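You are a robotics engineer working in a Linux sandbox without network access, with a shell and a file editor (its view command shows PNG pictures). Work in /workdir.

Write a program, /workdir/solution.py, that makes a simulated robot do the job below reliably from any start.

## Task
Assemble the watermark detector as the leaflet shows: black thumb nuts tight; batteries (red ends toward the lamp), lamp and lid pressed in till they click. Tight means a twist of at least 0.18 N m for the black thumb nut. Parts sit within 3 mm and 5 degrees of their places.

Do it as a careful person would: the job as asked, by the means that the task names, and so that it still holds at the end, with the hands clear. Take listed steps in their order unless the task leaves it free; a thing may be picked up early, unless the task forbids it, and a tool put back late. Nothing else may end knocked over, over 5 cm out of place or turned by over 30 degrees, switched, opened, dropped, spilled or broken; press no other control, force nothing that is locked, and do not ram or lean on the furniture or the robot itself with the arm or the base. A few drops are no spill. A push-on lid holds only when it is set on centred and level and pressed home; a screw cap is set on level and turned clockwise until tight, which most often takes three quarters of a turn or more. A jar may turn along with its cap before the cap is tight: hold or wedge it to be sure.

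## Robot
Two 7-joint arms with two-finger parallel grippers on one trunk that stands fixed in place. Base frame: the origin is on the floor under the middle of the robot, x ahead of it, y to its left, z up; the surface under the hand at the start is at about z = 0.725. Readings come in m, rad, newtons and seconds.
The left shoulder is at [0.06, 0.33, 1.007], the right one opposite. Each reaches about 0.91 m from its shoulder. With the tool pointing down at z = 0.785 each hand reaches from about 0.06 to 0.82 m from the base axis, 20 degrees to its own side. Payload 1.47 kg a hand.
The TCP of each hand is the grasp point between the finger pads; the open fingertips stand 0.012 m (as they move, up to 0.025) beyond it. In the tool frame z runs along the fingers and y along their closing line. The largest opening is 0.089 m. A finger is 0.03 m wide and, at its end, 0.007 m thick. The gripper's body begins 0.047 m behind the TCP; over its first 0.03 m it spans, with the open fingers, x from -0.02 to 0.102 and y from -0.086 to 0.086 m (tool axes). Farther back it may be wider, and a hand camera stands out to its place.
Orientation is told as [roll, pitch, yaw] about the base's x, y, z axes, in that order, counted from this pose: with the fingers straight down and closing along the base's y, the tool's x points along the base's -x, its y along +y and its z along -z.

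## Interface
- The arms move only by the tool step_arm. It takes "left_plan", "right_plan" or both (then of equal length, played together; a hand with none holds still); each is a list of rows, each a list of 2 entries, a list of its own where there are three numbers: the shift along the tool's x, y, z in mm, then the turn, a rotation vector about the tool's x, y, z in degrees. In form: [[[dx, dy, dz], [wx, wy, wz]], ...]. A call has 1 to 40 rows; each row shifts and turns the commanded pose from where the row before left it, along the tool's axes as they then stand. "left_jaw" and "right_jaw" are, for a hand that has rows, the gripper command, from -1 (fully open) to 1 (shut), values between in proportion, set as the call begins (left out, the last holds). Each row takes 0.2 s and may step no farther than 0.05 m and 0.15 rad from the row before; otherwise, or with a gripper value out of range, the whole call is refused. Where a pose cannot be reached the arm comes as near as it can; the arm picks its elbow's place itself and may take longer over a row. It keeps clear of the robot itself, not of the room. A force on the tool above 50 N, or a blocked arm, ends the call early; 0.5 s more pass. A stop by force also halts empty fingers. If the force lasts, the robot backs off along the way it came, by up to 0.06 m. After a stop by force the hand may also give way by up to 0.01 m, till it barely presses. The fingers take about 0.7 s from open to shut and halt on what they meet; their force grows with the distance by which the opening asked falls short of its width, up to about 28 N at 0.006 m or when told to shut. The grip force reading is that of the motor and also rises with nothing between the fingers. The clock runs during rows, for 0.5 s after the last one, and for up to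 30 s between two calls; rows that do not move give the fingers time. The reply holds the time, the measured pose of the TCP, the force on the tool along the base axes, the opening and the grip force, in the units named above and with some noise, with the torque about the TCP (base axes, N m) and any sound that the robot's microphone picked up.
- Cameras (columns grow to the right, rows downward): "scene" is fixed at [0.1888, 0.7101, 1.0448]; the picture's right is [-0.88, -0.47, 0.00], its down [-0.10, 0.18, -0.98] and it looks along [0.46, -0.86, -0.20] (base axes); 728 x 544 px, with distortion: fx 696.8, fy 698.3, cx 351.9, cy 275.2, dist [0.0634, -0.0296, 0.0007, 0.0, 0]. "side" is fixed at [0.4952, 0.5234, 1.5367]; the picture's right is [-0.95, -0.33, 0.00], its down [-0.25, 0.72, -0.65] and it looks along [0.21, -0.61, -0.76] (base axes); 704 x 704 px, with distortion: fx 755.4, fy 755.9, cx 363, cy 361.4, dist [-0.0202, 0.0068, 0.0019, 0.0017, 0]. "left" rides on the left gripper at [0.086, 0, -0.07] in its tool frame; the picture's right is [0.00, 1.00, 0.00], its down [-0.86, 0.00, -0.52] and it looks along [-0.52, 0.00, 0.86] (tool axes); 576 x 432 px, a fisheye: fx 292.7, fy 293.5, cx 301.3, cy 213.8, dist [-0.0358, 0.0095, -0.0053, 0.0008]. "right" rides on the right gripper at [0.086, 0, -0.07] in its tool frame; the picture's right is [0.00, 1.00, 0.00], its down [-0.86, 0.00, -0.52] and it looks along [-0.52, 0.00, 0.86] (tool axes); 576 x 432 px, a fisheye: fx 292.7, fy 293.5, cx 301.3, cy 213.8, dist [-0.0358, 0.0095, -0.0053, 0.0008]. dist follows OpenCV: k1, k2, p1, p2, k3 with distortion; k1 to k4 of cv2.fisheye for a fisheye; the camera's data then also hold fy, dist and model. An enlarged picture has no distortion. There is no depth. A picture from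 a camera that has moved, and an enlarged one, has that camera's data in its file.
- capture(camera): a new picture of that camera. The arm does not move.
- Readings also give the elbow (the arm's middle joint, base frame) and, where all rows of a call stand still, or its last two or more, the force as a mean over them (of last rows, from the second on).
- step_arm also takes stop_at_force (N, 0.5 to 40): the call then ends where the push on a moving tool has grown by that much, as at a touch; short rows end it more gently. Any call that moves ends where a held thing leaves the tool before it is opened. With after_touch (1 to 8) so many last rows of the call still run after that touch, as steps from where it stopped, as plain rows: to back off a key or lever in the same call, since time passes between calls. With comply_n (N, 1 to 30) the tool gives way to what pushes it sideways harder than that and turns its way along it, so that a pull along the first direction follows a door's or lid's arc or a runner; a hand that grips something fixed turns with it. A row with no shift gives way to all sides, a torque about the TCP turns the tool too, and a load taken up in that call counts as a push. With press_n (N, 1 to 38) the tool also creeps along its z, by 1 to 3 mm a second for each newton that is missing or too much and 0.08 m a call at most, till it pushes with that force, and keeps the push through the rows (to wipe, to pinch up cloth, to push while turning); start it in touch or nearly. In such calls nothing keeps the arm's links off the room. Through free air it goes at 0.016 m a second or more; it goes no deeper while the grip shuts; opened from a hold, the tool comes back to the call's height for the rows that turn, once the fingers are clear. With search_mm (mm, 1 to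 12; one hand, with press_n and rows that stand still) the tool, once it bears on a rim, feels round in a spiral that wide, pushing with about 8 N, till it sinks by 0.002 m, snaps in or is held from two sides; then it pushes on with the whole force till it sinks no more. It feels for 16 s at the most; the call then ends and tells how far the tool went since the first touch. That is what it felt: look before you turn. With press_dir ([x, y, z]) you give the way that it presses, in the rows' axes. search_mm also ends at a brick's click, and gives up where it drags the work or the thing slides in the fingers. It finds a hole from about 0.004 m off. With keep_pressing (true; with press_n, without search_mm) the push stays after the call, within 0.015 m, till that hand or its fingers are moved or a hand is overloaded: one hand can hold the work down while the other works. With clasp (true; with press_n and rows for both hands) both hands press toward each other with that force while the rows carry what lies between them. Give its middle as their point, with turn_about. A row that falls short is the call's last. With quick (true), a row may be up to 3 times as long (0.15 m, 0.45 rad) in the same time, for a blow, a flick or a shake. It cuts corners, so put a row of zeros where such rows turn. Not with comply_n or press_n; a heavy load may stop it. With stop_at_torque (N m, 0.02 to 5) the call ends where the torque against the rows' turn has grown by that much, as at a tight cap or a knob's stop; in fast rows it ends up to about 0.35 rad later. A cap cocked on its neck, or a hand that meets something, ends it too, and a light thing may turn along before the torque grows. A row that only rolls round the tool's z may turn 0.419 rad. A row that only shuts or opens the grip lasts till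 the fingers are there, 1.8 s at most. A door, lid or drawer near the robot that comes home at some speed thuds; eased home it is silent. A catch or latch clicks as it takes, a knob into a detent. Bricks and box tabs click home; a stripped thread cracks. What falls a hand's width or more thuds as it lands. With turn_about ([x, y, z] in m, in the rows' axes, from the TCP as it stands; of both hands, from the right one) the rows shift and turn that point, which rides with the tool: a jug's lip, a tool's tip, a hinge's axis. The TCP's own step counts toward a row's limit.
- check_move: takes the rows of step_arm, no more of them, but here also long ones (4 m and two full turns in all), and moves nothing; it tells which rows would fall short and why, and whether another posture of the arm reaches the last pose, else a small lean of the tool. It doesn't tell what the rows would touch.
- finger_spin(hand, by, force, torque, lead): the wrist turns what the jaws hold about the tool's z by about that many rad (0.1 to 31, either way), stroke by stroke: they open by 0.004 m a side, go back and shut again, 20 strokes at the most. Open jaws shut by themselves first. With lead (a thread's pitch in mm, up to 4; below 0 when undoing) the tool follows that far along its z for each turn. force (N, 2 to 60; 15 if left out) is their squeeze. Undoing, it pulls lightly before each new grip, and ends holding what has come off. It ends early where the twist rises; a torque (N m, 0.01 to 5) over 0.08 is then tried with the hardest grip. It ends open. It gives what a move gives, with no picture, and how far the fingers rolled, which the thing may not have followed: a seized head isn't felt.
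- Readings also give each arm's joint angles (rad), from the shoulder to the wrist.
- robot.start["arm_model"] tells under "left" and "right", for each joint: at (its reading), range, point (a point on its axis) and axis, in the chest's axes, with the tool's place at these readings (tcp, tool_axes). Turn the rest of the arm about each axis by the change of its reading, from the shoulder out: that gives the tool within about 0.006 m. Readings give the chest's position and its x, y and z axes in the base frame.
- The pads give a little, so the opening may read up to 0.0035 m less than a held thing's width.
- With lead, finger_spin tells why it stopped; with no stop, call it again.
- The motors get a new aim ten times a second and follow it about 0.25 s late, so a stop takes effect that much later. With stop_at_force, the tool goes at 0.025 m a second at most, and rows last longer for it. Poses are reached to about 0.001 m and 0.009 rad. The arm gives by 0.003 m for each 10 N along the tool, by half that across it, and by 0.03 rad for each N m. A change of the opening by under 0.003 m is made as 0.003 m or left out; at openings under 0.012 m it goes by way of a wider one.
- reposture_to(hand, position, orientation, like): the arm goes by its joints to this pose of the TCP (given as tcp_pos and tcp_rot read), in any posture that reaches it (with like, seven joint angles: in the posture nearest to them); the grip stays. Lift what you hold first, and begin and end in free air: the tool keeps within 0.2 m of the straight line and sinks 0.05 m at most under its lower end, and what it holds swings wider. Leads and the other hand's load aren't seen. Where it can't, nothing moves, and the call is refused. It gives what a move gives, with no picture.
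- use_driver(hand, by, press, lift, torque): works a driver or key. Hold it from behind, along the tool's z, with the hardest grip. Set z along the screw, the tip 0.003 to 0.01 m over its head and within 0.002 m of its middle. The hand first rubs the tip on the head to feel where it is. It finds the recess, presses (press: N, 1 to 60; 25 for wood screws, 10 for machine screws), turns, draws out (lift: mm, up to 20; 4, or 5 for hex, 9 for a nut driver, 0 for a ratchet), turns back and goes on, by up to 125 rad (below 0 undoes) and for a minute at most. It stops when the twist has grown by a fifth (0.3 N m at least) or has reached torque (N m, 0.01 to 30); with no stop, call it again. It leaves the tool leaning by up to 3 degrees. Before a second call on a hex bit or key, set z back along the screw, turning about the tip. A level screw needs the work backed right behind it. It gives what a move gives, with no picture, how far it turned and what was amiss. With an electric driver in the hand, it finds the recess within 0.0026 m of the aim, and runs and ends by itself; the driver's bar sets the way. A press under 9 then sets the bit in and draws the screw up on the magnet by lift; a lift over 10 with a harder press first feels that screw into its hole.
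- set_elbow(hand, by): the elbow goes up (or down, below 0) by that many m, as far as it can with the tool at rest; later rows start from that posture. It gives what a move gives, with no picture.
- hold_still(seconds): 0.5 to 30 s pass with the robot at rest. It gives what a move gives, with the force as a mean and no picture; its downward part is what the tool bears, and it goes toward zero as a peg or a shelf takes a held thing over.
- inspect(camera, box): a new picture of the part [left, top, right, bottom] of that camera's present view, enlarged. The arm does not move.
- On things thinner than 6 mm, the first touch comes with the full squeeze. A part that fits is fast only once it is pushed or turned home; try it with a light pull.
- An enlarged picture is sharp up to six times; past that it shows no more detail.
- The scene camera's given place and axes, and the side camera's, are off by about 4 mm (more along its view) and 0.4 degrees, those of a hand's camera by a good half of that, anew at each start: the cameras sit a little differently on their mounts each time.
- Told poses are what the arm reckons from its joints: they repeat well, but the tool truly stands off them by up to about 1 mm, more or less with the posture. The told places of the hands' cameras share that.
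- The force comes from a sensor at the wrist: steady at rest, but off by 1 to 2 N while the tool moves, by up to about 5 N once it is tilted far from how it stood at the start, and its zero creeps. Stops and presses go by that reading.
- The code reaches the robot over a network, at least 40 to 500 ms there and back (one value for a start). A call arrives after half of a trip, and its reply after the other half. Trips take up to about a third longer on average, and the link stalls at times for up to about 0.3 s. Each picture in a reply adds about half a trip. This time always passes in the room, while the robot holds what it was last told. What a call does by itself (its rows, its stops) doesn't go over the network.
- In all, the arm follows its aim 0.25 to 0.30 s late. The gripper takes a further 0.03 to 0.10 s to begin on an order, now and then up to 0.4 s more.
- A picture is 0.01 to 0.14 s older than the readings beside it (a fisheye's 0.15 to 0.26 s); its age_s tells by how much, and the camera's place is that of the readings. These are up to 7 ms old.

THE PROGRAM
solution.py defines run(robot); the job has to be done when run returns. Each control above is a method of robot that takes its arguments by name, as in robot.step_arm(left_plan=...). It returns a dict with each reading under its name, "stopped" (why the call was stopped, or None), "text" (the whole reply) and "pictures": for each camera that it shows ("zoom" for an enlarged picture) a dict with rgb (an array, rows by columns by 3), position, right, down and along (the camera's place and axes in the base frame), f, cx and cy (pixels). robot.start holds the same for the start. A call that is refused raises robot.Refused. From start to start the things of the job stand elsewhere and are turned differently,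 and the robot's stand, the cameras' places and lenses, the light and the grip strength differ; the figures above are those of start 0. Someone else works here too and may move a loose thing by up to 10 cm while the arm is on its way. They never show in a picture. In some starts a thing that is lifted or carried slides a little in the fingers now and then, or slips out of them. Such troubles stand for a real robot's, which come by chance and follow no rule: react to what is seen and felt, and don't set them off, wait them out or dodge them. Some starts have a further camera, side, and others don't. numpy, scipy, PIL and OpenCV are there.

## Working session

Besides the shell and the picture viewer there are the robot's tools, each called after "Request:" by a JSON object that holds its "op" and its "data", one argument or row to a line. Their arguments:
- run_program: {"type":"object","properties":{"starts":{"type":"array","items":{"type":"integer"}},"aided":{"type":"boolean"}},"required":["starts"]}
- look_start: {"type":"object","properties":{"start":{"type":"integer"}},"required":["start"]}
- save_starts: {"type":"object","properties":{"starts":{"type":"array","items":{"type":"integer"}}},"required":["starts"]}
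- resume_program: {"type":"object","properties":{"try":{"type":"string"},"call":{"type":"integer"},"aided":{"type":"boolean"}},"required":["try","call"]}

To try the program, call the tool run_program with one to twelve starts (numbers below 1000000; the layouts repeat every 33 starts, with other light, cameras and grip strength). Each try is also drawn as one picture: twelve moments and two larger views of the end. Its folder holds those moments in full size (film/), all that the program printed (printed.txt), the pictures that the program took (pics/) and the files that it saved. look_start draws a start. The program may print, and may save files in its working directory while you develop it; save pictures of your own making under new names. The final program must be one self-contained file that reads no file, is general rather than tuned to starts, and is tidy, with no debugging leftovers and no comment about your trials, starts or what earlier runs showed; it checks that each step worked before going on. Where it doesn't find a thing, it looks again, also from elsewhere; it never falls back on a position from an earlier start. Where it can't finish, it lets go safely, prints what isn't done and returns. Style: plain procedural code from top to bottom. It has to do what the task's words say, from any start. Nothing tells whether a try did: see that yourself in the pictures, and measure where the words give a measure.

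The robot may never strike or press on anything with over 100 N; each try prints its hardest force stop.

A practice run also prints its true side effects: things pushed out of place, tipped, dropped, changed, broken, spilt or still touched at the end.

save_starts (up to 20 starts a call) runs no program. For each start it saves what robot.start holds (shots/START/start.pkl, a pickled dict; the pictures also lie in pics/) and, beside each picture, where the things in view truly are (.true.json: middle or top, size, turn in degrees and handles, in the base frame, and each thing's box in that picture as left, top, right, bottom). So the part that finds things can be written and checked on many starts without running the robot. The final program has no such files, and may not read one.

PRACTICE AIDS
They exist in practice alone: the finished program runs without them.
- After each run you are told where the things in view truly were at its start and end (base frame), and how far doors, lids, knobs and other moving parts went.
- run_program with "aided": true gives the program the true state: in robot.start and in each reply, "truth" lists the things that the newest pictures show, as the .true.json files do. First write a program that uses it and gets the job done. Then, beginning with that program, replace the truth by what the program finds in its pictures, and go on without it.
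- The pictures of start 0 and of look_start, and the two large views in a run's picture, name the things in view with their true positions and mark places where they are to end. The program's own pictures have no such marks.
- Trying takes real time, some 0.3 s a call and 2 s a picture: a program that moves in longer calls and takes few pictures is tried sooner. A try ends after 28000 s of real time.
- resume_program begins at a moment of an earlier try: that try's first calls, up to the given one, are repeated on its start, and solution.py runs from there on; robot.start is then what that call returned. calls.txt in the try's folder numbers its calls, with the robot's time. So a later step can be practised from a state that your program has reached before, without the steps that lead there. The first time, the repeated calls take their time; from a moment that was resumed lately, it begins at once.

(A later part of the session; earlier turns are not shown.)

```bash
cd /workdir && cat src/g_job.py
```

```text
# ---------------------------------------------------------------- handling

# Where a part is tried, in millimetres beside its seat; the hand strays outward a little as it comes down.
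NUDGES = np.array([(0, 0)] * 2 + [(r * np.cos(k * 1.05), r * np.sin(k * 1.05))
                                  for r in (0.7, 1.4) for k in (3, 4, 2, 0, 5, 1)]) - (0.2, 0)
ROLL, PITCH, NUT_GAP, OVER_NUT = 2.5, 1 * MM, 36 * MM, 21.8 * MM
ATTEMPTS = 14
TIGHT = 0.235  # N m: the twist asked for, with a margin


def forget(part):
    world.last_seen = part.pose[:3, 3]
    world.loose = [other for other in world.loose if other is not part]


def turned_fit(thing, T, view, others):
    """The fit of the thing near T; it is taken to lie another way round only if that fits clearly better."""
    fits = [judge(thing, T @ turn, [view], (3, 3, 1, 1, 1, 3), others) for turn in look_alikes(thing)]
    return best_of(fits) if best_of(fits)[1] > fits[0][1] + 0.08 else fits[0]


def misses(part):
    """How often a part has been tried where this one lies."""
    return sum(norm(part.pose[:3, 3] - place) < 20 * MM for place in world.tries)


def sight(hand, part):
    """Brings the part's pose up to date from close by; less is asked of one that has been found there again.
    One that leans keeps its lean, which a single view can't tell from its mirror image."""
    thing, before = part.thing, part.pose
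    others, restings = assembly(world.placed) + companions(thing, before), RESTINGS[thing.name]
    if thing.name in world.handled:
        restings = [shifted(before, before[:3, 3] * [-1, -1, 0])] if np.abs(before[2, :3]).max() > 0.999 else []
    view = look(hand, before[:3, 3], norm(thing.half) + 15 * MM)
    T, score = judge(thing, before, [view], (10, 10, 0.2, 0.3, 0.3, 10), others)
    anew, better = recognise(thing, before[:2, 3], view, restings)
    if thing.name in world.handled:
        anew, better = best_of([(anew, better), turned_fit(thing, T, view, others)])
    if better > score + 0.05:
        T, score = judge(thing, anew, [view], (3, 3, 0.2, 0.3, 0.3, 3), others)
    T = min((T @ turn for turn in symmetries(thing)), key=lambda other: norm(other - before))
    moved = untwist(inv(before) @ T)
    changed = norm(moved[:3]) > 12 * MM or norm(moved[3:]) > 16 * DEG or abs(T[2, 3] - before[2, 3]) > 2.5 * MM
    if score < (SURE + 0.1 if changed else FAINT / misses(part)):
        forget(part)
        raise Trouble(f"the {thing.name} is not where it was")
    part.pose = T
    note_stand(thing, T)
    if changed:
        raise Trouble(f"the {thing.name} lies otherwise than it seemed")


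def close_on(hand, target, width, spare, name, thin=False):
    """Comes down on the thing, feeling its way, and grips it. For a thin thing the tips go right down to the table."""
    up = unit(UP - target[2, 1] * target[:3, 1])
    glide(hand, straight(world.aim[hand], shifted(target, up * 0.03), 0.02), width + spare)
    if move(hand, shifted(target, up * MM), 0.005, stop_at_force=6, settle=1):
        raise Trouble(f"the fingers met something on the way down to the {name}")
    home_in(hand, target, 0.7 * MM, 3)
    if norm(tool(hand)[:3, 3] - target[:3, 3]) > 6 * MM:
        raise Trouble(f"the {hand} hand does not reach the {name}")
    if thin:
        play(hand, [], width + 4 * MM, settle=2)
        lower(hand, 7 * MM, 2.5, 0.001)
    play(hand, [], 0.0, settle=1)
    if abs(opening(hand) - width) > 2.5 * MM:
        raise Trouble(f"the fingers did not close on the {name}")


def let_go(hand, gap):
    play(hand, [], gap, settle=2)
    world.held = None
    rise(hand, 0.04)


def pick(way):
    """Grips the part and lifts it. One that the fingers keep missing is looked for anew."""
    hand, part = way.hand, way.part
    world.tries.append(part.pose[:3, 3])
    if misses(part) == 3:
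        world.handled.add(part.thing.name)
        forget(part)
        raise Trouble(f"the {part.thing.name} can't be gripped as it seems to lie")
    use(hand)
    travel(hand, shifted(part.pose @ way.grip, UP * 0.05), min(way.width + 30 * MM, WIDE_OPEN))
    sight(hand, part)
    world.handled.add(part.thing.name)
    flat = flattened(part.thing, part.pose)
    thin = flat[2, 3] + half_height(part.thing, flat) < TABLE + 7.5 * MM
    world.failed.append(part.pose @ way.grip)
    close_on(hand, part.pose @ way.grip, way.width, SPARE, part.thing.name, thin)
    off = untwist(inv(tool(hand)) @ part.pose @ way.grip)
    way.held = way.gripped = twist(off * [1, 0, 1, 0, 1, 0]) @ inv(way.grip)
    world.held, world.tries, world.failed = way, [], []
    glide(hand, straight(world.aim[hand], shifted(world.aim[hand], UP * 0.02), 0.005))


def set_down(way, goal):
    hand = way.hand
    use(hand)
    travel(hand, shifted(goal @ inv(way.held), UP * 0.025))
    if not lower(hand, 0.035, 4, 0.003):
        raise Trouble(f"the {way.part.thing.name} did not come to rest on the table")
    way.part.pose = on_table(way.part.thing, levelled(shifted(goal, (tool(hand) @ way.held - goal)[:3, 3])))
    let_go(hand, way.width + SPARE)


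def put_aside(way):
    """Sets the held part down on a free spot of the table, as nearly upright as the hand can."""
    part = way.part
    goals = np.array([free_places(part, side) for side in sides(part.thing)])
    costs = np.array([10 * quarter_turns(part.thing, side) + np.arange(goals.shape[1]) * 0.002 for side in goals[:, 0]])
    goals, tools = goals.reshape(-1, 4, 4), goals.reshape(-1, 4, 4) @ inv(way.held)
    costs = costs.ravel() + lean_cost(tools) - 3 * np.minimum(tips_over_table(tools, way.width) / MM, 0)
    room = clearance(tools, way.width + SPARE, surroundings(part) + assembly(world.placed))
    costs += effort(tools)[HANDS.index(way.hand)] + crowding(room, 2 * MM)
    if not np.isfinite(costs).any():
        raise Trouble(f"there is no place to set the {part.thing.name} down")
    set_down(way, goals[costs.argmin()])


def slide_base(way):
    """Draws the base over the table to its new place."""
    hand, others = way.hand, assembly(world.placed)[1:]
    use(hand)
    travel(hand, shifted(world.base @ way.grip, UP * 0.07), WIDE_OPEN)
    fit_base(look(hand, apply(world.base, UP * PLATE * MM), 0.11), others)
    start = world.base
    close_on(hand, start @ way.grip, way.width, 10 * MM, BASE.name)
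    stopped = play(hand, [between(start, way.goal, share) @ way.grip for share in np.arange(1, 37) / 36], settle=2)
    T = tool(hand) @ inv(way.grip)
    world.base = pose((T[0, 3], T[1, 3], TABLE), heading(T))
    world.covered |= maximum_filter(footprint(assembly(0)), 11)
    let_go(hand, way.width + 10 * MM)
    rise(hand, 0.03, WIDE_OPEN)
    fit_base(look(hand, apply(world.base, UP * PLATE * MM), 0.11), assembly(world.placed)[1:])
    if stopped:
        raise Trouble("the base did not slide freely")


def shove(number, part):
    """Pushes a part that can't be gripped where it lies; afterwards it and the base are looked at anew."""
    way = shoving(number, part)
    if way is None:
        raise Trouble(f"no hand can get at the {part.thing.name}")
    hand = way.hand
    calibrate(hand)
    use(hand)
    travel(hand, shifted(way.start, UP * 0.05), 0.0)
    part.pose, world.calibrated, world.tries = shifted(part.pose, way.shift / 2), [], []
    world.handled.add(part.thing.name)
    forget(part)
    if lower(hand, 0.053 if tips_over_table(way.start, 0.0) < 2 * MM else 0.05, 4, 0.003):
        move(hand, shifted(world.aim[hand], UP * 0.8 * MM))
    move(hand, shifted(world.aim[hand], way.shift), 0.004, stop_at_force=12, settle=1)
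    move(hand, shifted(world.aim[hand], -unit(way.shift) * 4 * MM))
    rise(hand, 0.05)


def in_seat(number, T):
    """Whether the part at T lies in its seat, pressed home or not."""
    step, off = STEPS[number], off_seat(number, T)
    return (norm(off[:2]) < 2 * MM and abs(off[2]) < (step.rest + 2.5) * MM
            and norm(off[3:5]) < (5 + step.rest) * DEG and abs(off[5]) < 16 * DEG)


def count_in(part):
    world.loose = [other for other in world.loose if other is not part]
    world.handled.discard(part.thing.name)
    world.placed += 1


def count_out(number):
    world.placed, world.last_seen = number, (world.base @ seat_of(STEPS[number]))[:3, 3]
    world.handled.add(STEPS[number].thing.name)


def bring(number):
    """Gets the part for this step into its seat. Of two alike, one that has fallen onto the base goes first."""
    thing = STEPS[number].thing
    for _ in range(8):
        find([BASE, thing])
        parts = [part for part in world.loose if part.thing is thing]
        parts = [part for part in parts if over_base(part.pose[:3, 3])] or parts
        for part in parts:
            if in_seat(number, part.pose) and misses(part) < 4:
                return count_in(part)
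        way = choose(number, parts)
        if way and misses(way.part) < 5:
            calibrate(way.hand)
            pick(way)
            if way.goal is None:
                return insert(number, way)
            set_down(way, way.goal)
            continue
        slide = None if way or over_base(parts[0].pose[:3, 3]) else better_place(number)
        if slide:
            slide_base(slide)
        else:
            shove(number, way.part if way else parts[0])
    raise Trouble(f"the {thing.name} does not get to its place")


def measure(number, way):
    """Sees the held part and the base in one picture; the part may have slid in the fingers."""
    hand, thing, others = way.hand, way.part.thing, assembly(number)
    T, axes = tool(hand) @ way.held, tool(hand)[:3, :3]
    view = look(hand, (T[:3, 3] + (world.base @ way.seat)[:3, 3]) / 2, 0.065)
    fit_base(view, others[1:] + [(thing.solids, T)])
    T, score = judge(thing, T, [view], (2, 1, 0.3, 0.5, 1, 0.5), others, axes)
    slides = [judge(thing, shifted(tool(hand) @ way.gripped, axes[:, 2] * dz * MM), [view], (1.5, 1, 4, 0.5, 6, 0.5),
                    others, axes) for dz in (-4, 0, 4, 8)]
    slid, better = max(slides, key=lambda found: found[1] * (1 - 0.02 * norm(found[0][:3, 3] - T[:3, 3]) / MM))
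    if max(score, better) > 0.05:
        way.held = inv(tool(hand)) @ (slid if better > max(1.12 * score, score + 0.03) else T)


def insert(number, way):
    """Lowers the held part into its seat, and tries a little to the side where it catches on the rim."""
    hand, step = way.hand, STEPS[number]

    def above(height, nudge=(0, 0)):
        return shifted(world.base @ way.seat @ inv(way.held), np.r_[nudge, height] * MM)

    travel(hand, above(step.rim + 30))
    measure(number, way)
    glide(hand, straight(world.aim[hand], above(step.rim + 10), 0.01))
    measure(number, way)
    for nudge in NUDGES:
        move(hand, above(step.rim + 3), 0.004, settle=2, stop_at_force=10)
        if opening(hand) < way.width - 3 * MM:
            break
        measure(number, way)
        home_in(hand, above(step.rim + 2.5, nudge))
        lower(hand, (step.rim - step.rest + 5) * MM)
        if tool(hand)[2, 3] < above(step.rest + 2 + (step.thing is BATTERY))[2, 3]:
            let_go(hand, letting_go(way.width))
            return count_in(way.part)
        glide(hand, straight(world.aim[hand], at_height(world.aim[hand], above(step.rim + 3)[2, 3]), 0.004))
    raise Trouble(f"the {step.thing.name} does not go into its seat")


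def telling_viewpoints(hand, thing, T, others):
    """The poses from which the hand sees much of the thing's outline, the nearest first."""
    targets, lens = viewpoints(hand, T[:3, 3], 0.19), world.lens[hand]
    cameras = [SimpleNamespace(lens=lens, rgb=lens["rgb"], camera=at @ world.camera_in_tool[hand]) for at in targets]
    counts = np.array([outline(thing, T, camera, others).count for camera in cameras])
    return sorted((at for at, count in zip(targets, counts) if count >= 0.7 * counts.max()),
                  key=lambda at: abs(roll_of(hand, at) - last_joint(hand)))


def seat_height(number):
    """Looks at the part that was put in last, and gives how far above its seat it is. If it is not there, it counts as
    loose again, unless it is a nut that has been turned on its thread."""
    step, thing, point = STEPS[number], STEPS[number].thing, (world.base @ seat_of(STEPS[number]))[:3, 3]
    hand = max(HANDS, key=lambda h: len(viewpoints(h, point, 0.19)) + 12 * (h == world.active))
    use(hand)
    targets = telling_viewpoints(hand, thing, world.base @ seat_of(step), assembly(number))
    for target in targets[::1 + len(targets) // 3]:
        travel(hand, target, WIDE_OPEN)
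        view = look(hand, point, 0.075)
        fit_base(view, assembly(number + 1)[1:])
        seat = world.base @ seat_of(step)
        T, score = best_of(judge(thing, shifted(seat, UP * dz * MM), [view], (0.3, 0.3, 3, 2, 2, 1), assembly(number))
                           for dz in np.arange(0, step.rest + 3.1, 3))
        right_way_round = score > 0.8 * turned_fit(thing, T, view, assembly(number))[1]
        if in_seat(number, T) and right_way_round and credible(thing, T, score) > SURE:
            return T[2, 3] - point[2]
    T, score = examine(hand, thing, point[:2], number)
    if score > FAINT and in_seat(number, T):
        return T[2, 3] - point[2]
    if number not in world.fastened:
        count_out(number)
        if score > SURE:
            remember(thing, T)
    raise Trouble(f"the {thing.name} does not sit in its place")


def press(number):
    """Presses the part home with the closed fingertips until it clicks."""
    step = STEPS[number]
    top = np.array(step.seat) * MM + UP * step.thing.half[2]
    grips = np.array([tips_at(top, yaw * DEG, tilt, 0.0, 0.5 * MM) for yaw in range(0, 360, 90) for tilt in TILTS[:5]])
    tools = world.base @ grips
    costs = effort(tools) + 3 * lean_cost(tools) + crowding(clearance(grips, 0.0, built(number)), 1.5 * MM)
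    way = cheapest(costs + 0.05 * norm(tools - tool(world.active), axis=(1, 2)), SimpleNamespace(target=tools))
    if way is None:
        raise Trouble(f"no hand can press on the {step.thing.name}")
    calibrate(way.hand)
    use(way.hand)
    travel(way.hand, shifted(way.target, UP * 0.02), 0.0)
    for force in (20, 33):
        home_in(way.hand, shifted(way.target, UP * (step.rest + 3) * MM), 0.7 * MM, 3)
        lower(way.hand, (step.rest + 6 + 0.5 * force) * MM, force, 0.001)
        glide(way.hand, straight(world.aim[way.hand], shifted(way.target, UP * 0.012), 0.005))
        if any("snap" in line or "click" in line for line in world.heard):
            return
    if seat_height(number) > 0.7 * MM:
        count_out(number)
        world.tries += [world.last_seen] * 2
        raise Trouble(f"the {step.thing.name} has not clicked home")


def turn(hand, by, row=0.41, **options):
    """Rolls the tool about its axis; going forward it sinks with the thread."""
    count = int(abs(by) / row) + 1
    whole = np.array([0, 0, max(by, 0) / (2 * np.pi) * PITCH, 0, 0, by])
    return play(hand, [world.aim[hand] @ twist(whole * (i + 1) / count) for i in range(count)], **options)


def twist_felt(hand):
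    return world.reading[hand + "_torque"][2]


def see_posts(hand):
    fit_base(look(hand, apply(world.base, np.array([POCKET - 20, 0, PLATE]) * MM), 0.085), assembly(world.placed)[1:])


def stroke(hand, angle, gently):
    """Turns the gripped nut till the angle or the wrist's range is used up, the fingers begin to slide down it, or it
    is tight. The hand bears on it, so that the base stays put. Gives the angle turned and whether it is tight."""
    first, level, tight = last_joint(hand), tool(hand)[2, 3], False
    last = min(first + angle, ROLL)
    move(hand, shifted(world.aim[hand], -UP * (3 if gently else 1) * MM), settle=2)
    while not tight and last_joint(hand) < last - 0.2 and tool(hand)[2, 3] > level - 1.5 * MM:
        by, row = (min(last - last_joint(hand), 0.6), 0.101) if gently else (last - last_joint(hand), 0.41)
        stopped = turn(hand, by, row, settle=2, stop_at_torque=float(np.clip(TIGHT - twist_felt(hand), 0.1, 0.3)))
        if stopped and "torque" not in world.reading["stopped"]:
            raise Trouble(f"the turning was stopped ({world.reading['stopped']})")
        tight = stopped or twist_felt(hand) > TIGHT - 0.02
        if not tight and twist_felt(hand) > 0.08:
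            see_posts(hand)
    move(hand, at_height(world.aim[hand], tool(hand)[2, 3]))
    return last_joint(hand) - first, tight


def screw(number, height, turns, gently):
    """Turns the nut down its post, stroke by stroke. Gives the angle turned and whether it ended tight."""
    def over_nut(hand, angle):
        left = max(height - angle / (2 * np.pi) * PITCH, 0)
        return rolled(hand, (world.base @ seat_of(STEPS[number]))[:3, 3] + UP * (left + OVER_NUT), -UP, -ROLL)

    way = cheapest(np.diag(effort(np.array([over_nut(hand, 0) for hand in HANDS])))[:, None], SimpleNamespace())
    if way is None:
        raise Trouble("no hand can turn the nut")
    hand, turned = way.hand, 0.0
    calibrate(hand)
    use(hand)
    travel(hand, shifted(over_nut(hand, 0), UP * 0.04), 0.06)
    see_posts(hand)
    close_on(hand, over_nut(hand, 0), 2 * NUT.half[0], 10 * MM, NUT.name)
    world.fastened.add(number)
    for _ in range(12):
        angle, tight = stroke(hand, turns * 2 * np.pi - turned, gently)
        turned += angle
        if tight or turned > turns * 2 * np.pi - 0.5:
            break
        play(hand, [], NUT_GAP, settle=1)
        turn(hand, -ROLL - last_joint(hand))
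        move(hand, at_height(world.aim[hand], over_nut(hand, turned)[2, 3]), settle=1)
        play(hand, [], 0.0, settle=1)
    let_go(hand, NUT_GAP)
    return turned, tight


def run_down(number):
    """Runs the nut down its post till it is nearly on the frame."""
    for _ in range(3):
        height = seat_height(number)
        if height < 2.2 * MM:
            return
        screw(number, height, min(height / PITCH - 1, 5), False)
    raise Trouble("the nut does not run down its post")


def tighten(numbers):
    """Tightens the nuts by turns, so that the frame stays level, until neither gives any more."""
    for round_ in range(8):
        turned, tight = screw(numbers[round_ % 2], 1.5 * MM * (round_ < 2), 4, True)
        if not tight:
            raise Trouble("the nut does not get tight")
        if round_ >= 2 and turned < 0.45:
            return
    raise Trouble("the nuts keep giving way")


def carry_out(number):
    step = STEPS[number]
    if world.placed <= number:
        bring(number)
    find([BASE])
    if step.thing is NUT:
        run_down(number)
        if STEPS[number - 1].thing is NUT:
            tighten((number, number - 1))
    else:
        seat_height(number)
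        if step.clicks:
            press(number)
    world.tries, world.heard = [], []


def recover():
    """Frees the hand after trouble: a part that it still holds is set down, one that it has lost is looked for."""
    way, hand = world.held, world.held.hand if world.held else world.active
    world.aim = {side: tool(side) for side in HANDS}
    play(hand, [], settle=4)
    if way and opening(hand) < 2 * MM:
        way.part.pose, world.held = tool(hand), None
        forget(way.part)
    if world.held is None:
        play(hand, [], opening(hand) + 8 * MM, settle=2)
    rise(hand, max(TRAVEL - tool(hand)[2, 3], 0))
    if world.held:
        find([BASE])
        put_aside(way)


def persist(work, *arguments):
    """Tries the work again after each trouble, up to a limit; tells whether it got done."""
    for attempt in range(ATTEMPTS):
        try:
            if attempt:
                recover()
            work(*arguments)
            return True
        except (Trouble, world.robot.Refused, ValueError) as trouble:
            print("Trouble:", trouble)
    return False


def prepare():
    """Finds the base and the parts, and draws the base to where the hands can work on it."""
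    for place in OVERVIEW:
        look_for(*place, 0.38)
    find([BASE])
    try:
        find(missing())
    except Trouble as trouble:
        print("So far", trouble)
    for _ in range(2):
        way = better_place(0)
        if way:
            calibrate(way.hand)
            slide_base(way)


def clear_hands():
    for hand in HANDS:
        park(hand)


def run(robot):
    begin(robot)
    done = 0
    if persist(prepare):
        while done < len(STEPS) and persist(carry_out, done):
            done += 1
    if done < len(STEPS):
        print("Not done:", ", ".join(step.thing.name for step in STEPS[done:]))
        persist(recover)
    else:
        print("The detector is assembled.")
    persist(clear_hands)
```

```bash
cd /workdir && cat src/e_plan.py
```

```text
# ---------------------------------------------------------------- planning

# seat: the part's middle in the base's frame; rim: how far above its seat it may first touch something;
# rest: how far above its seat it stays until it is pressed or screwed home. All in millimetres.
Step = namedtuple("Step", "thing seat rim rest clicks")
STEPS = [
    Step(STAMP, (POCKET, 0, PLATE + 4), 16, 0, False),
    Step(BLOCK, (POCKET, 0, PLATE + 18), 8, 0, False),
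    Step(FRAME, (POCKET, 0, PLATE + 31), 16, 0, False),
    Step(NUT, (POCKET, -POST, PLATE + 40.5), 10, 6, False),
    Step(NUT, (POCKET, POST, PLATE + 40.5), 10, 6, False),
    Step(FILTER, (SLOT, 0, PLATE + 21), 16, 0, False),
    Step(LAMP, (SOCKET, 0, PLATE + 16), 6, 1.3, True),
    Step(BATTERY, (TRAY, -9.5, PLATE + 7), 9, 4.6, True),
    Step(BATTERY, (TRAY, 9.5, PLATE + 7), 9, 4.6, True),
    Step(LID, (TRAY, 0, PLATE + 9.5), 14, 1.5, True),
]
TILTS = np.array([0, 15, -15, 30, -30, 45, 60]) * DEG
PAD = np.array([(x, 0, -z) for x in np.linspace(-15, 15, 16) for z in range(38)]) * MM
CAMERA_AND_WRIST = [box((70, 112), (-22, 22), (-104, -62), "finger"), box((27, 90), (-9, 9), (-150, -85), "finger"),
                    box((-48, 48), (-52, 52), (-300, -130), "finger")]
# Where the fingers can take hold of the base: how far along it, the width there, and the height of their tips.
HANDLES = [(33, 54.8, PLATE + 5), (SOCKET, 36.8, PLATE + 1.8), (TRAY - 8, 40, PLATE + 1.8)]
# The axes along which a thing may be gripped, and what each costs; other things may be gripped along any.
GRIP_AXES = {FRAME.name: {0: 0}, NUT.name: {0: 0, 1: 0}, FILTER.name: {0: 2, 1: 0, 2: 0}, LAMP.name: {1: 0, 2: 0},
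             BATTERY.name: {0: 0, 1: 2, 2: 2}}
# How far off their middle things may be gripped, in millimetres, and what each millimetre costs.
ASIDES = {FILTER.name: ((0, -6, 6, -12, 12), 0.03), BATTERY.name: ((0, -6, 6), 0.03), NUT.name: ((0, -4, -7), 0.25),
          FRAME.name: ((0, -16, 16, -32, 32), 0.08)}
ABOVE_SWITCH = box((-50, -29), (-48, -32), (PLATE, PLATE + 40), "red")
DETOUR, SLIDE, TURN_OVER = 3.0, 2.0, 30.0
SPARE = 11 * MM  # how much wider than a thing the fingers are as they come down on it


def seat_of(step):
    return pose(np.array(step.seat) * MM)


def built(count):
    """The solids of the base with its first parts in, in the base's frame."""
    return [(BASE.solids, np.eye(4))] + [(step.thing.solids, seat_of(step)) for step in STEPS[:count]]


def assembly(count):
    return [(solids, world.base @ T) for solids, T in built(count)]


def over_base(point):
    return np.all(np.abs(apply(inv(world.base), point)[:2]) < BASE.half[:2])


def off_seat(number, T):
    """The shift and the turn by which the part at T is off its seat."""
    step = STEPS[number]
    offs = [untwist(inv(world.base @ seat_of(step)) @ T @ turn) for turn in symmetries(step.thing)]
    return min(offs, key=lambda off: norm(off[3:])) * [1, 1, 1, step.thing is not BATTERY, 1, 1]


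def surroundings(part=None):
    """What stands on the table apart from the base and this part."""
    return [(other.thing.solids, other.pose) for other in world.loose if other is not part] + world.stands


def clearance(tools, gaps, bodies):
    """The least distance between the hand, at each of these poses and openings, and the bodies."""
    room = np.full(len(tools), np.inf)
    near = [(s, T) for solids, T in bodies for s in solids if len(tools)
            and norm(tools[:, :2, 3] - apply(T, s.centre)[:2], axis=1).min() < 0.17 + norm(s.half)]
    if not near:
        return room
    centres = np.array([apply(T, s.centre) for s, T in near])
    frames, halves = np.array([T[:3, :3] for _, T in near]), np.array([s.half for s, _ in near])
    gaps = np.broadcast_to(np.round(gaps, 4), room.shape)
    for gap in np.unique(gaps):
        hand = gripper(min(gap, WIDE_OPEN)) + CAMERA_AND_WRIST
        middle, half = np.array([s.centre for s in hand]).T, np.array([s.half for s in hand]).T
        chosen = np.flatnonzero(gaps == gap)
        for some in np.array_split(chosen, 1 + len(chosen) * len(centres) // 4000):
            R, p = tools[some, None, :3, :3], tools[some, None, :3, 3]
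            theirs = frames.swapaxes(-1, -2) @ R
            mine = np.broadcast_to(np.eye(3), theirs.shape)
            crossed = np.cross(mine[..., None, :], theirs[..., None, :, :]).reshape(theirs.shape[:2] + (9, 3))
            axes = np.concatenate([mine, theirs, unit(crossed)], 2)
            apart = axes @ ((centres - p)[..., None, :] @ R).swapaxes(-1, -2) - axes @ middle
            extent = np.abs(axes @ theirs.swapaxes(-1, -2)) @ halves[..., None] + np.abs(axes) @ half
            room[some] = (np.abs(apart) - extent).max(2).min((1, 2))
    return room


def footprint(bodies):
    """The map's cells that lie under the bodies."""
    grid = np.zeros(world.bare.shape, np.uint8)
    for solids, T in bodies:
        for s in solids:
            corners = apply(T, s.centre + s.half * np.array(list(product((-1, 1), repeat=3))))[:, :2]
            cells = np.round((corners - MAP_LOW) / MAP_STEP)[:, ::-1].astype(np.int32)
            cv2.fillConvexPoly(grid, cv2.convexHull(cells), 1)
    return grid > 0


def room_map(bodies):
    """For each cell of the map, the distance to the bodies, to anything unknown and to the table's edge."""
    in_front = MAP_LOW[0] + np.arange(len(world.bare))[:, None] * MAP_STEP < world.leaflets
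    return distance_transform_edt((world.bare | world.covered) & in_front & ~footprint(bodies)) * MAP_STEP


def room_at(room, points):
    cells = np.clip(np.round((points[..., :2] - MAP_LOW) / MAP_STEP).astype(int), 0, np.array(room.shape) - 1)
    return room[cells[..., 0], cells[..., 1]]


def lean_cost(tools):
    """The fingers should close level, and neither the camera nor the wrist may come down to the table."""
    tilt, slant = np.arcsin(np.clip(tools[..., 2, 0], -1, 1)), np.abs(tools[..., 2, 1])
    fine = (slant < 0.6) & (tools[..., 2, 2] < 0) & (tilt > -33 * DEG) & (tilt < 63 * DEG)
    return np.where(fine, (tilt / 0.6) ** 2 + (slant / 0.25) ** 2, np.inf)


def tips_over_table(tools, widths):
    up = tools[..., 2, :]
    return (up[..., 3] + up[..., 2] * reach_of_tips(widths) - np.abs(up[..., 0]) * 15 * MM
            - np.abs(up[..., 1]) * (widths / 2 + 13 * MM) - TABLE)


def holds(thing, T):
    """Ways to grip the thing as it lies level at T: tool pose in its own frame, width and cost."""
    for k, cost in GRIP_AXES.get(thing.name, {0: 0, 1: 0, 2: 0}).items():
        if abs(T[2, k]) > 0.5:
            continue
        width, height, depths, turns = 2 * thing.half[k], half_height(thing, T), (13, 10, 6.5, 3), (0, 180)
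        if thing is NUT and abs(T[2, 2]) > 0.5:
            turns = [a + b for a in (0, 180) for b in range(0, 90, 15)]
        elif thing is NUT or (thing is BATTERY and k > 0 and abs(T[2, 0]) < 0.5):
            height, depths = 0, (6.5, 3, 1.6)  # lying on its side, it is touched at half its height only
        depths = [d * MM for d in depths if d * MM < T[2, 3] + height - TABLE - 0.9 * MM]
        asides, rate = ASIDES.get(thing.name, ((0, -9, 9), 0.25))
        for turn, tilt, depth, aside in product(turns, TILTS, depths, asides):
            hand = pose(yaw=np.arctan2(T[1, k], T[0, k]) + (turn - 90) * DEG, pitch=tilt) @ FINGERS_DOWN
            pad = apply(hand, PAD + UP * reach_of_tips(width))
            lift = height - depth - pad[:, 2].min()
            middle = pad[pad[:, 2] + lift < height].mean(0)
            hand[:3, 3] = T[:3, 3] + [-middle[0], -middle[1], lift] + aside * MM * unit(hand[:3, 0] * [1, 1, 0])
            wanted = min(depths[0], (10 if thing in (NUT, BATTERY) else 13) * MM)
            yield inv(T) @ hand, width, cost + ((depth - wanted) / (6 * MM)) ** 2 + abs(aside) * rate


def bite(thing, grips, widths):
    """How far the pads reach over the thing; a round one is touched along its axis only."""
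    body, grid = thing.solids[0], np.array(list(product(np.linspace(-1, 1, 5), repeat=3)))
    points = grid * thing.half if body.axis is None else body.centre + grid * body.half * np.eye(3)[body.axis]
    local = (points - grips[:, None, :3, 3]) @ grips[:, :3, :3]
    return np.minimum(15 * MM - np.abs(local[..., 0]), reach_of_tips(widths)[:, None] - local[..., 2]).max(1)


def grasps(thing, start, *goals):
    """The ways to grip the thing at start. They also serve to set it down at the goals, where the fingertips may come
    to the table a little before it does."""
    rows = [row for T in (start, *goals) for row in holds(thing, levelled(T))]
    grip, width, cost = (np.array([row[k] for row in rows]) for k in range(3))
    grip = grip.reshape(-1, 4, 4)
    cost = np.where(bite(thing, grip, width) > 1.4 * MM, cost, np.inf)
    for T, least in [(start, 0.5)] + [(goal, -7) for goal in goals]:
        height = tips_over_table(T @ grip, width) / MM
        cost = cost + np.where(height > least, lean_cost(T @ grip) + 0.6 * np.maximum(0.5 - height, 0), np.inf)
    keep = np.unique(np.round(grip, 4) + 0.0, axis=0, return_index=True)[1] if rows else np.arange(0)
    keep = keep[np.isfinite(cost[keep])]
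    return SimpleNamespace(grip=grip[keep], width=width[keep], cost=cost[keep])


def letting_go(width):
    return np.maximum(width + 6 * MM, 14 * MM)


def seatings(number, T):
    """The grasps of a part lying at T with which the fingers have room at its seat."""
    step = STEPS[number]
    key = (number, tuple(np.round(T[2, :3], 2)), round((T[2, 3] - TABLE) / MM))
    if key not in world.seatings:
        ways = grasps(step.thing, T)
        seats = seat_of(step) @ np.array(symmetries(step.thing))
        tools = seats[:, None] @ ways.grip
        lean = lean_cost(tools)
        i, j = np.nonzero((lean < (0.01 if step.thing is NUT else np.inf)) & (np.abs(tools[..., 2, 1]) < 0.1))
        raised = pose(UP * (step.rest + (step.thing is BATTERY) * 1.8) * MM) @ tools[i, j]
        gaps = ways.width[j], letting_go(ways.width[j])
        room = np.minimum(*(clearance(raised, gap, built(number)) for gap in gaps))
        cost = ways.cost[j] + lean[i, j] + crowding(room, 0.8 * MM)
        i, j, cost = (x[np.isfinite(cost)] for x in (i, j, cost))
        world.seatings[key] = SimpleNamespace(grip=ways.grip[j], width=ways.width[j], seat=seats[i], cost=cost)
    return world.seatings[key]


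def effort(tools, gaps=WIDE_OPEN):
    """For each hand, the cost of working at these tool poses and of coming down to them."""
    high = tools.copy()
    high[..., 2, 3] = TRAVEL
    crowded = crowding(leaflet_room(tools, gaps), 8 * MM, MM)
    return np.array([(strain(hand, tools) + strain(hand, high)) / 2 + crowded for hand in HANDS])


def picking_costs(T, ways, bodies):
    """For each hand, the cost of gripping a thing at T in these ways; those that have just failed cost more."""
    grips, index = np.unique(np.round(ways.grip, 6), axis=0, return_inverse=True)
    widths = np.zeros(len(grips))
    widths[index.ravel()] = ways.width
    tools, gaps = T @ grips, widths + SPARE
    costs = effort(tools, gaps + 8 * MM) + crowding(clearance(tools, gaps, bodies), 2 * MM, 0.5 * MM)
    return (costs + sum(2 * (norm(tools - failed, axis=(1, 2)) < 0.3) for failed in world.failed))[:, index.ravel()]


def seating_effort(number, tools):
    """A nut is turned all the way round, so the hand needs room at every roll."""
    if STEPS[number].thing is NUT:
        return effort(tools) + crowding(leaflet_room(tools).min(-1, keepdims=True, initial=1), 8 * MM)
    return effort(tools)


def alike(tools, costs):
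    """Of the tool poses that are turned alike, one for all, and for each hand the least of their costs."""
    _, first, group = np.unique(np.round(tools[:, :3, :3], 2) + 0.0, axis=0, return_index=True, return_inverse=True)
    least = np.full((2, len(first)), np.inf)
    np.minimum.at(least, (slice(None), group.ravel()), costs)
    return tools[first], least[:, None]


def cheapest(costs, ways, **more):
    """The best of the ways by its costs for each hand; the hand that is at work already is slightly preferred."""
    costs = costs + np.array([[0.2 * (hand != world.active)] for hand in HANDS])
    if not np.isfinite(costs).any():
        return None
    h, k = np.unravel_index(costs.argmin(), costs.shape)
    return SimpleNamespace(**{**{name: values[k] for name, values in vars(ways).items()}, **more,
                              "hand": HANDS[h], "cost": costs[h, k]})


def direct_way(number, part):
    """How one hand can take the part to its seat; None if none can."""
    ways = seatings(number, part.pose)
    if not len(ways.cost):
        return None
    costs = ways.cost + picking_costs(part.pose, ways, surroundings(part) + assembly(number))
    return cheapest(costs + seating_effort(number, world.base @ ways.seat @ ways.grip), ways, part=part, goal=None)


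def free_places(part, side):
    """Poses at which the part can be set down with this side up, those near the base and with much room first."""
    room = room_map(surroundings(part) + assembly(0))
    spots = MAP_LOW + np.argwhere(room > norm(part.thing.half) + 15 * MM) * MAP_STEP
    middle = (world.base[:2, 3] + [0.45, 0]) / 2
    costs = norm(spots - middle, axis=1) - 2 * np.minimum(room_at(room, spots), 0.075)
    chosen = []
    for spot in spots[np.argsort(costs)[:3000]]:
        if len(chosen) < 10 and all(norm(spot - other) > 0.05 for other in chosen):
            chosen.append(spot)
    if not chosen:
        raise Trouble(f"there is no free place for the {part.thing.name}")
    return np.array([pose(np.r_[spot, 0], yaw) @ side for spot in chosen for yaw in np.arange(0, 360, 20) * DEG])


def quarter_turns(thing, T):
    """How many times the fingers have to turn the thing over till it stands as it will in its seat."""
    upright = max((T @ turn)[2, 2] for turn in symmetries(thing))
    return round(np.arccos(np.clip(upright, -1, 1)) / (np.pi / 2)) + (thing is LAMP and abs(T[2, 1]) > 0.7)


def onward(number, side):
    """The grasps that bring a part lying on this side nearer to its seat, with all that they cost each hand."""
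    thing, ways = STEPS[number].thing, seatings(number, side)
    costs = ways.cost + seating_effort(number, world.base @ ways.seat @ ways.grip)
    if np.isfinite(costs).any():
        return [(ways, costs)]
    turns = quarter_turns(thing, side)
    nearer = [grasps(thing, side, other) for other in sides(thing) if quarter_turns(thing, other) == turns - 1]
    return [(ways, np.tile(ways.cost + TURN_OVER * turns, (2, 1))) for ways in nearer if len(ways.cost)]


def detour(number, part, side):
    """How one hand can set the part down on this side where a hand can take it further; None if none can."""
    first = grasps(part.thing, part.pose, side)
    if not len(first.cost):
        return None
    bodies, goals, after = surroundings(part) + assembly(number), free_places(part, side), onward(number, side)
    picking = first.cost + picking_costs(part.pose, first, bodies)

    def roughly(ways, costs):
        grips, least = alike(ways.grip, costs)
        return (least + effort(goals[:, None] @ grips)).min((0, 2))

    rough = roughly(first, picking) + np.min([roughly(*way) for way in after] + [np.full(len(goals), np.inf)], 0)
    rough += np.arange(len(goals)) * 0.002
    options = []
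    for k in np.argsort(rough)[:np.isfinite(rough).sum()]:
        way = cheapest(picking + picking_costs(goals[k], first, bodies), first, part=part, goal=goals[k])
        if way:
            way.cost += DETOUR + min((costs + picking_costs(goals[k], ways, bodies)).min() for ways, costs in after)
            options += [way] * int(way.cost < np.inf)
        if len(options) == 6:
            break
    return best_way(options)


def plucking(number, part):
    """How one hand can take a leaning part as if it lay flat, and lay it down in the open; None if none can."""
    leaning, flat = part.pose, flattened(part.thing, part.pose)
    if np.abs(leaning[2, :3]).max() < np.cos(26 * DEG):
        return None
    part.pose = flat
    way = detour(number, part, on_table(part.thing, shifted(flat, -flat[:3, 3])))
    part.pose = leaning
    if way:
        way.grip, way.goal = inv(leaning) @ flat @ way.grip, way.goal @ inv(flat) @ leaning
    return way


def best_way(ways):
    return min((way for way in ways if way and way.cost < np.inf), key=lambda way: way.cost, default=None)


def choose(number, parts):
    """The best way to go on with this step, with one of these parts."""
    thing = STEPS[number].thing
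    way = best_way(direct_way(number, part) for part in parts)
    if way and way.cost < DETOUR + 1:
        return way
    way = best_way([way] + [detour(number, part, side) for part in parts for side in sides(thing)
                            if quarter_turns(thing, side) <= max(quarter_turns(thing, part.pose), not way)])
    return way or best_way(plucking(number, part) for part in parts)


def outlook(number, bases):
    """What the steps from this one on would cost with the base at each of these places."""
    total, parts = np.zeros(len(bases)), list(world.loose)
    for n, step in list(enumerate(STEPS))[number:]:
        k = next((k for k, part in enumerate(parts) if part.thing is step.thing), None)
        part = None if k is None else parts.pop(k)
        T = part.pose if part and len(seatings(n, part.pose).cost) else RESTINGS[step.thing.name][0]
        ways, possible = seatings(n, T), np.isfinite(total)
        picking = np.minimum(picking_costs(T, ways, surroundings(part)), DETOUR * (1 + (step.thing is FILTER)))
        tools, least = alike(ways.seat @ ways.grip, ways.cost + picking)
        total[possible] += (least + seating_effort(n, bases[possible, None] @ tools)).min((0, 2))
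    return total


def between(start, end, share):
    return pose(start[:3, 3] + (end[:3, 3] - start[:3, 3]) * share,
                heading(start) + wrap(heading(end) - heading(start)) * share)


def tips_at(point, yaw, tilt, gap, depth):
    """The tool pose at which the fingertips, up to this depth, are centred on the point and reach down to it."""
    hand = pose(yaw=yaw, pitch=tilt) @ FINGERS_DOWN
    pad = apply(hand, PAD + UP * reach_of_tips(gap))
    lowest = pad[pad[:, 2] < pad[:, 2].min() + depth]
    return shifted(hand, point - np.r_[lowest[:, :2].mean(0), lowest[:, 2].min()])


def shoving(number, part):
    """How the closed fingertips can push the part on: into its seat if it lies nearly there, else to where it has room.
    It is kept away from the switch. None if there is no way."""
    bodies, middle, off = surroundings(part) + assembly(number), part.pose[:3, 3], off_seat(number, part.pose)
    points = apply(part.pose, np.array(list(product(np.linspace(-1, 1, 7), repeat=3))) * part.thing.half)
    shifts = np.array([pose(yaw=heading(world.base) + turn)[:3, 0] * length * MM
                       for turn in np.arange(0, 360, 15) * DEG for length in (30, 50, 75, 100, 130, 160)])
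    swept = points + shifts[:, None, None] * np.linspace(0, 1, 14)[:, None, None]
    room, on_top = (room_at(room_map(these), swept[:, -1]).min(1) for these in (bodies, []))
    costs = (60 * buried(swept, bodies + [([ABOVE_SWITCH], world.base)]).mean(2).max(1) + 10 * norm(shifts, axis=1)
             + 0.15 * np.maximum(45 - room / MM, 0) + crowding(on_top, 10 * MM))
    if norm(off[:2]) < 12 * MM and norm(off[3:]) < 20 * DEG:
        inward = unit(np.array([off[4], -off[3]]) * 30 * MM - off[:2]) * max(norm(off[:2]), 2 * MM)
        shifts, costs = np.r_[shifts, [world.base[:3, :2] @ inward]], np.r_[costs, -10]
    rows = []
    for k in np.argsort(costs)[:40]:
        ahead = unit(shifts[k])
        path = points[np.abs((points - middle) @ np.cross(UP, ahead)) < 15.5 * MM]
        rear = ((path - middle) @ ahead).min()
        top = path[(path - middle) @ ahead < rear + 4 * MM, 2].max()
        for depth, spare, side, tilt in product((4, 7, 13), (11, 18), (-90, 90), TILTS[:5]):
            tips = np.r_[(middle + ahead * (rear - spare * MM))[:2], max(top - depth * MM, TABLE + MM)]
            start = tips_at(tips, np.arctan2(ahead[1], ahead[0]) + side * DEG, tilt, 0.0, 0.5 * MM)
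            rows.append((start, shifts[k] + ahead * (5 + spare - 11) * MM, costs[k] + 8 / depth + 0.05 * spare))
    start, shift, cost = map(np.array, zip(*rows))
    tools = np.array([[shifted(T, by * share) for T, by in zip(start, shift)] for share in np.linspace(0, 1, 6)])
    room = np.min([clearance(at, 0.0, bodies) for at in tools]
                  + [clearance(start, 0.0, [(part.thing.solids, part.pose)])], 0)
    cost += 3 * lean_cost(start) + crowding(room, MM)
    return cheapest(cost + effort(tools, 0.0).max(1), SimpleNamespace(start=start, shift=shift))


def handles(number):
    """The grasps of the base, in its own frame, with room for the fingers."""
    grip, width, cost = map(np.array, zip(*[
        (tips_at(np.array([along, 0, low]) * MM, side, tilt, width * MM, 5 * MM), width * MM,
         (tilt / 0.6) ** 2 + 0.5 * (low < PLATE + 3))
        for (along, width, low), side, tilt in product(HANDLES, (0, np.pi), TILTS[:5])]))
    cost += np.where(clearance(grip, width + 10 * MM, built(number)) > 0.5 * MM, 0, np.inf)
    return SimpleNamespace(grip=grip, width=width, cost=cost)


def better_place(number):
    """How to slide the base to where the remaining steps go better; None if it is best left where it is."""
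    present = outlook(number, world.base[None])[0]
    if present < 2 * SLIDE + 0.5 * (len(STEPS) - number):
        return None
    offsets = np.array(list(product(np.arange(-0.16, 0.01, 0.02), np.arange(-0.12, 0.13, 0.02),
                                    np.arange(-90, 91, 15) * DEG)))
    goals = np.array([pose(world.base[:3, 3] + [x, y, 0], heading(world.base) + turn) for x, y, turn in offsets])
    paths = np.array([[between(world.base, goal, share) for share in np.linspace(0, 1, 13)] for goal in goals])
    rim = BASE.edges[(BASE.edges[:, 14] == 0) & (BASE.edges[:, 2] < 5.5 * MM)][::4, :3] * [1.02, 1.04, 0]
    room = room_at(room_map(surroundings()), rim @ paths[..., :3, :3].swapaxes(-1, -2) + paths[..., None, :3, 3]).min(2)
    clear = room[:, 1:].min(1) >= np.clip(room[0, 0], MAP_STEP, 15 * MM)
    goals, paths, offsets, room = (x[clear] for x in (goals, paths, offsets, room))
    ways = handles(number)
    tools = paths[:, ::2, None] @ ways.grip
    sliding = ways.cost + effort(tools).max(2)
    sliding[np.array([np.abs(np.diff(roll_of(hand, tools), axis=1)).max(1) > 2 for hand in HANDS])] = np.inf
    costs = SLIDE + 15 * norm(offsets[:, :2], axis=1) + np.abs(offsets[:, 2]) + 0.5 * sliding.min((0, 2))
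    costs += 40 * np.maximum(0.04 - room[:, -1], 0)
    some = np.flatnonzero(np.isfinite(costs))
    totals = np.full(len(goals), np.inf)
    totals[some] = costs[some] + outlook(number, goals[some])
    for k in np.argsort(totals)[:10]:
        crowded = clearance(tools[k].reshape(-1, 4, 4), np.tile(ways.width, 7) + 10 * MM, surroundings())
        way = cheapest(sliding[:, k] + crowding(crowded.reshape(7, -1).min(0), 4 * MM), ways, goal=goals[k])
        if way and totals[k] < present:
            return way
    return None
```

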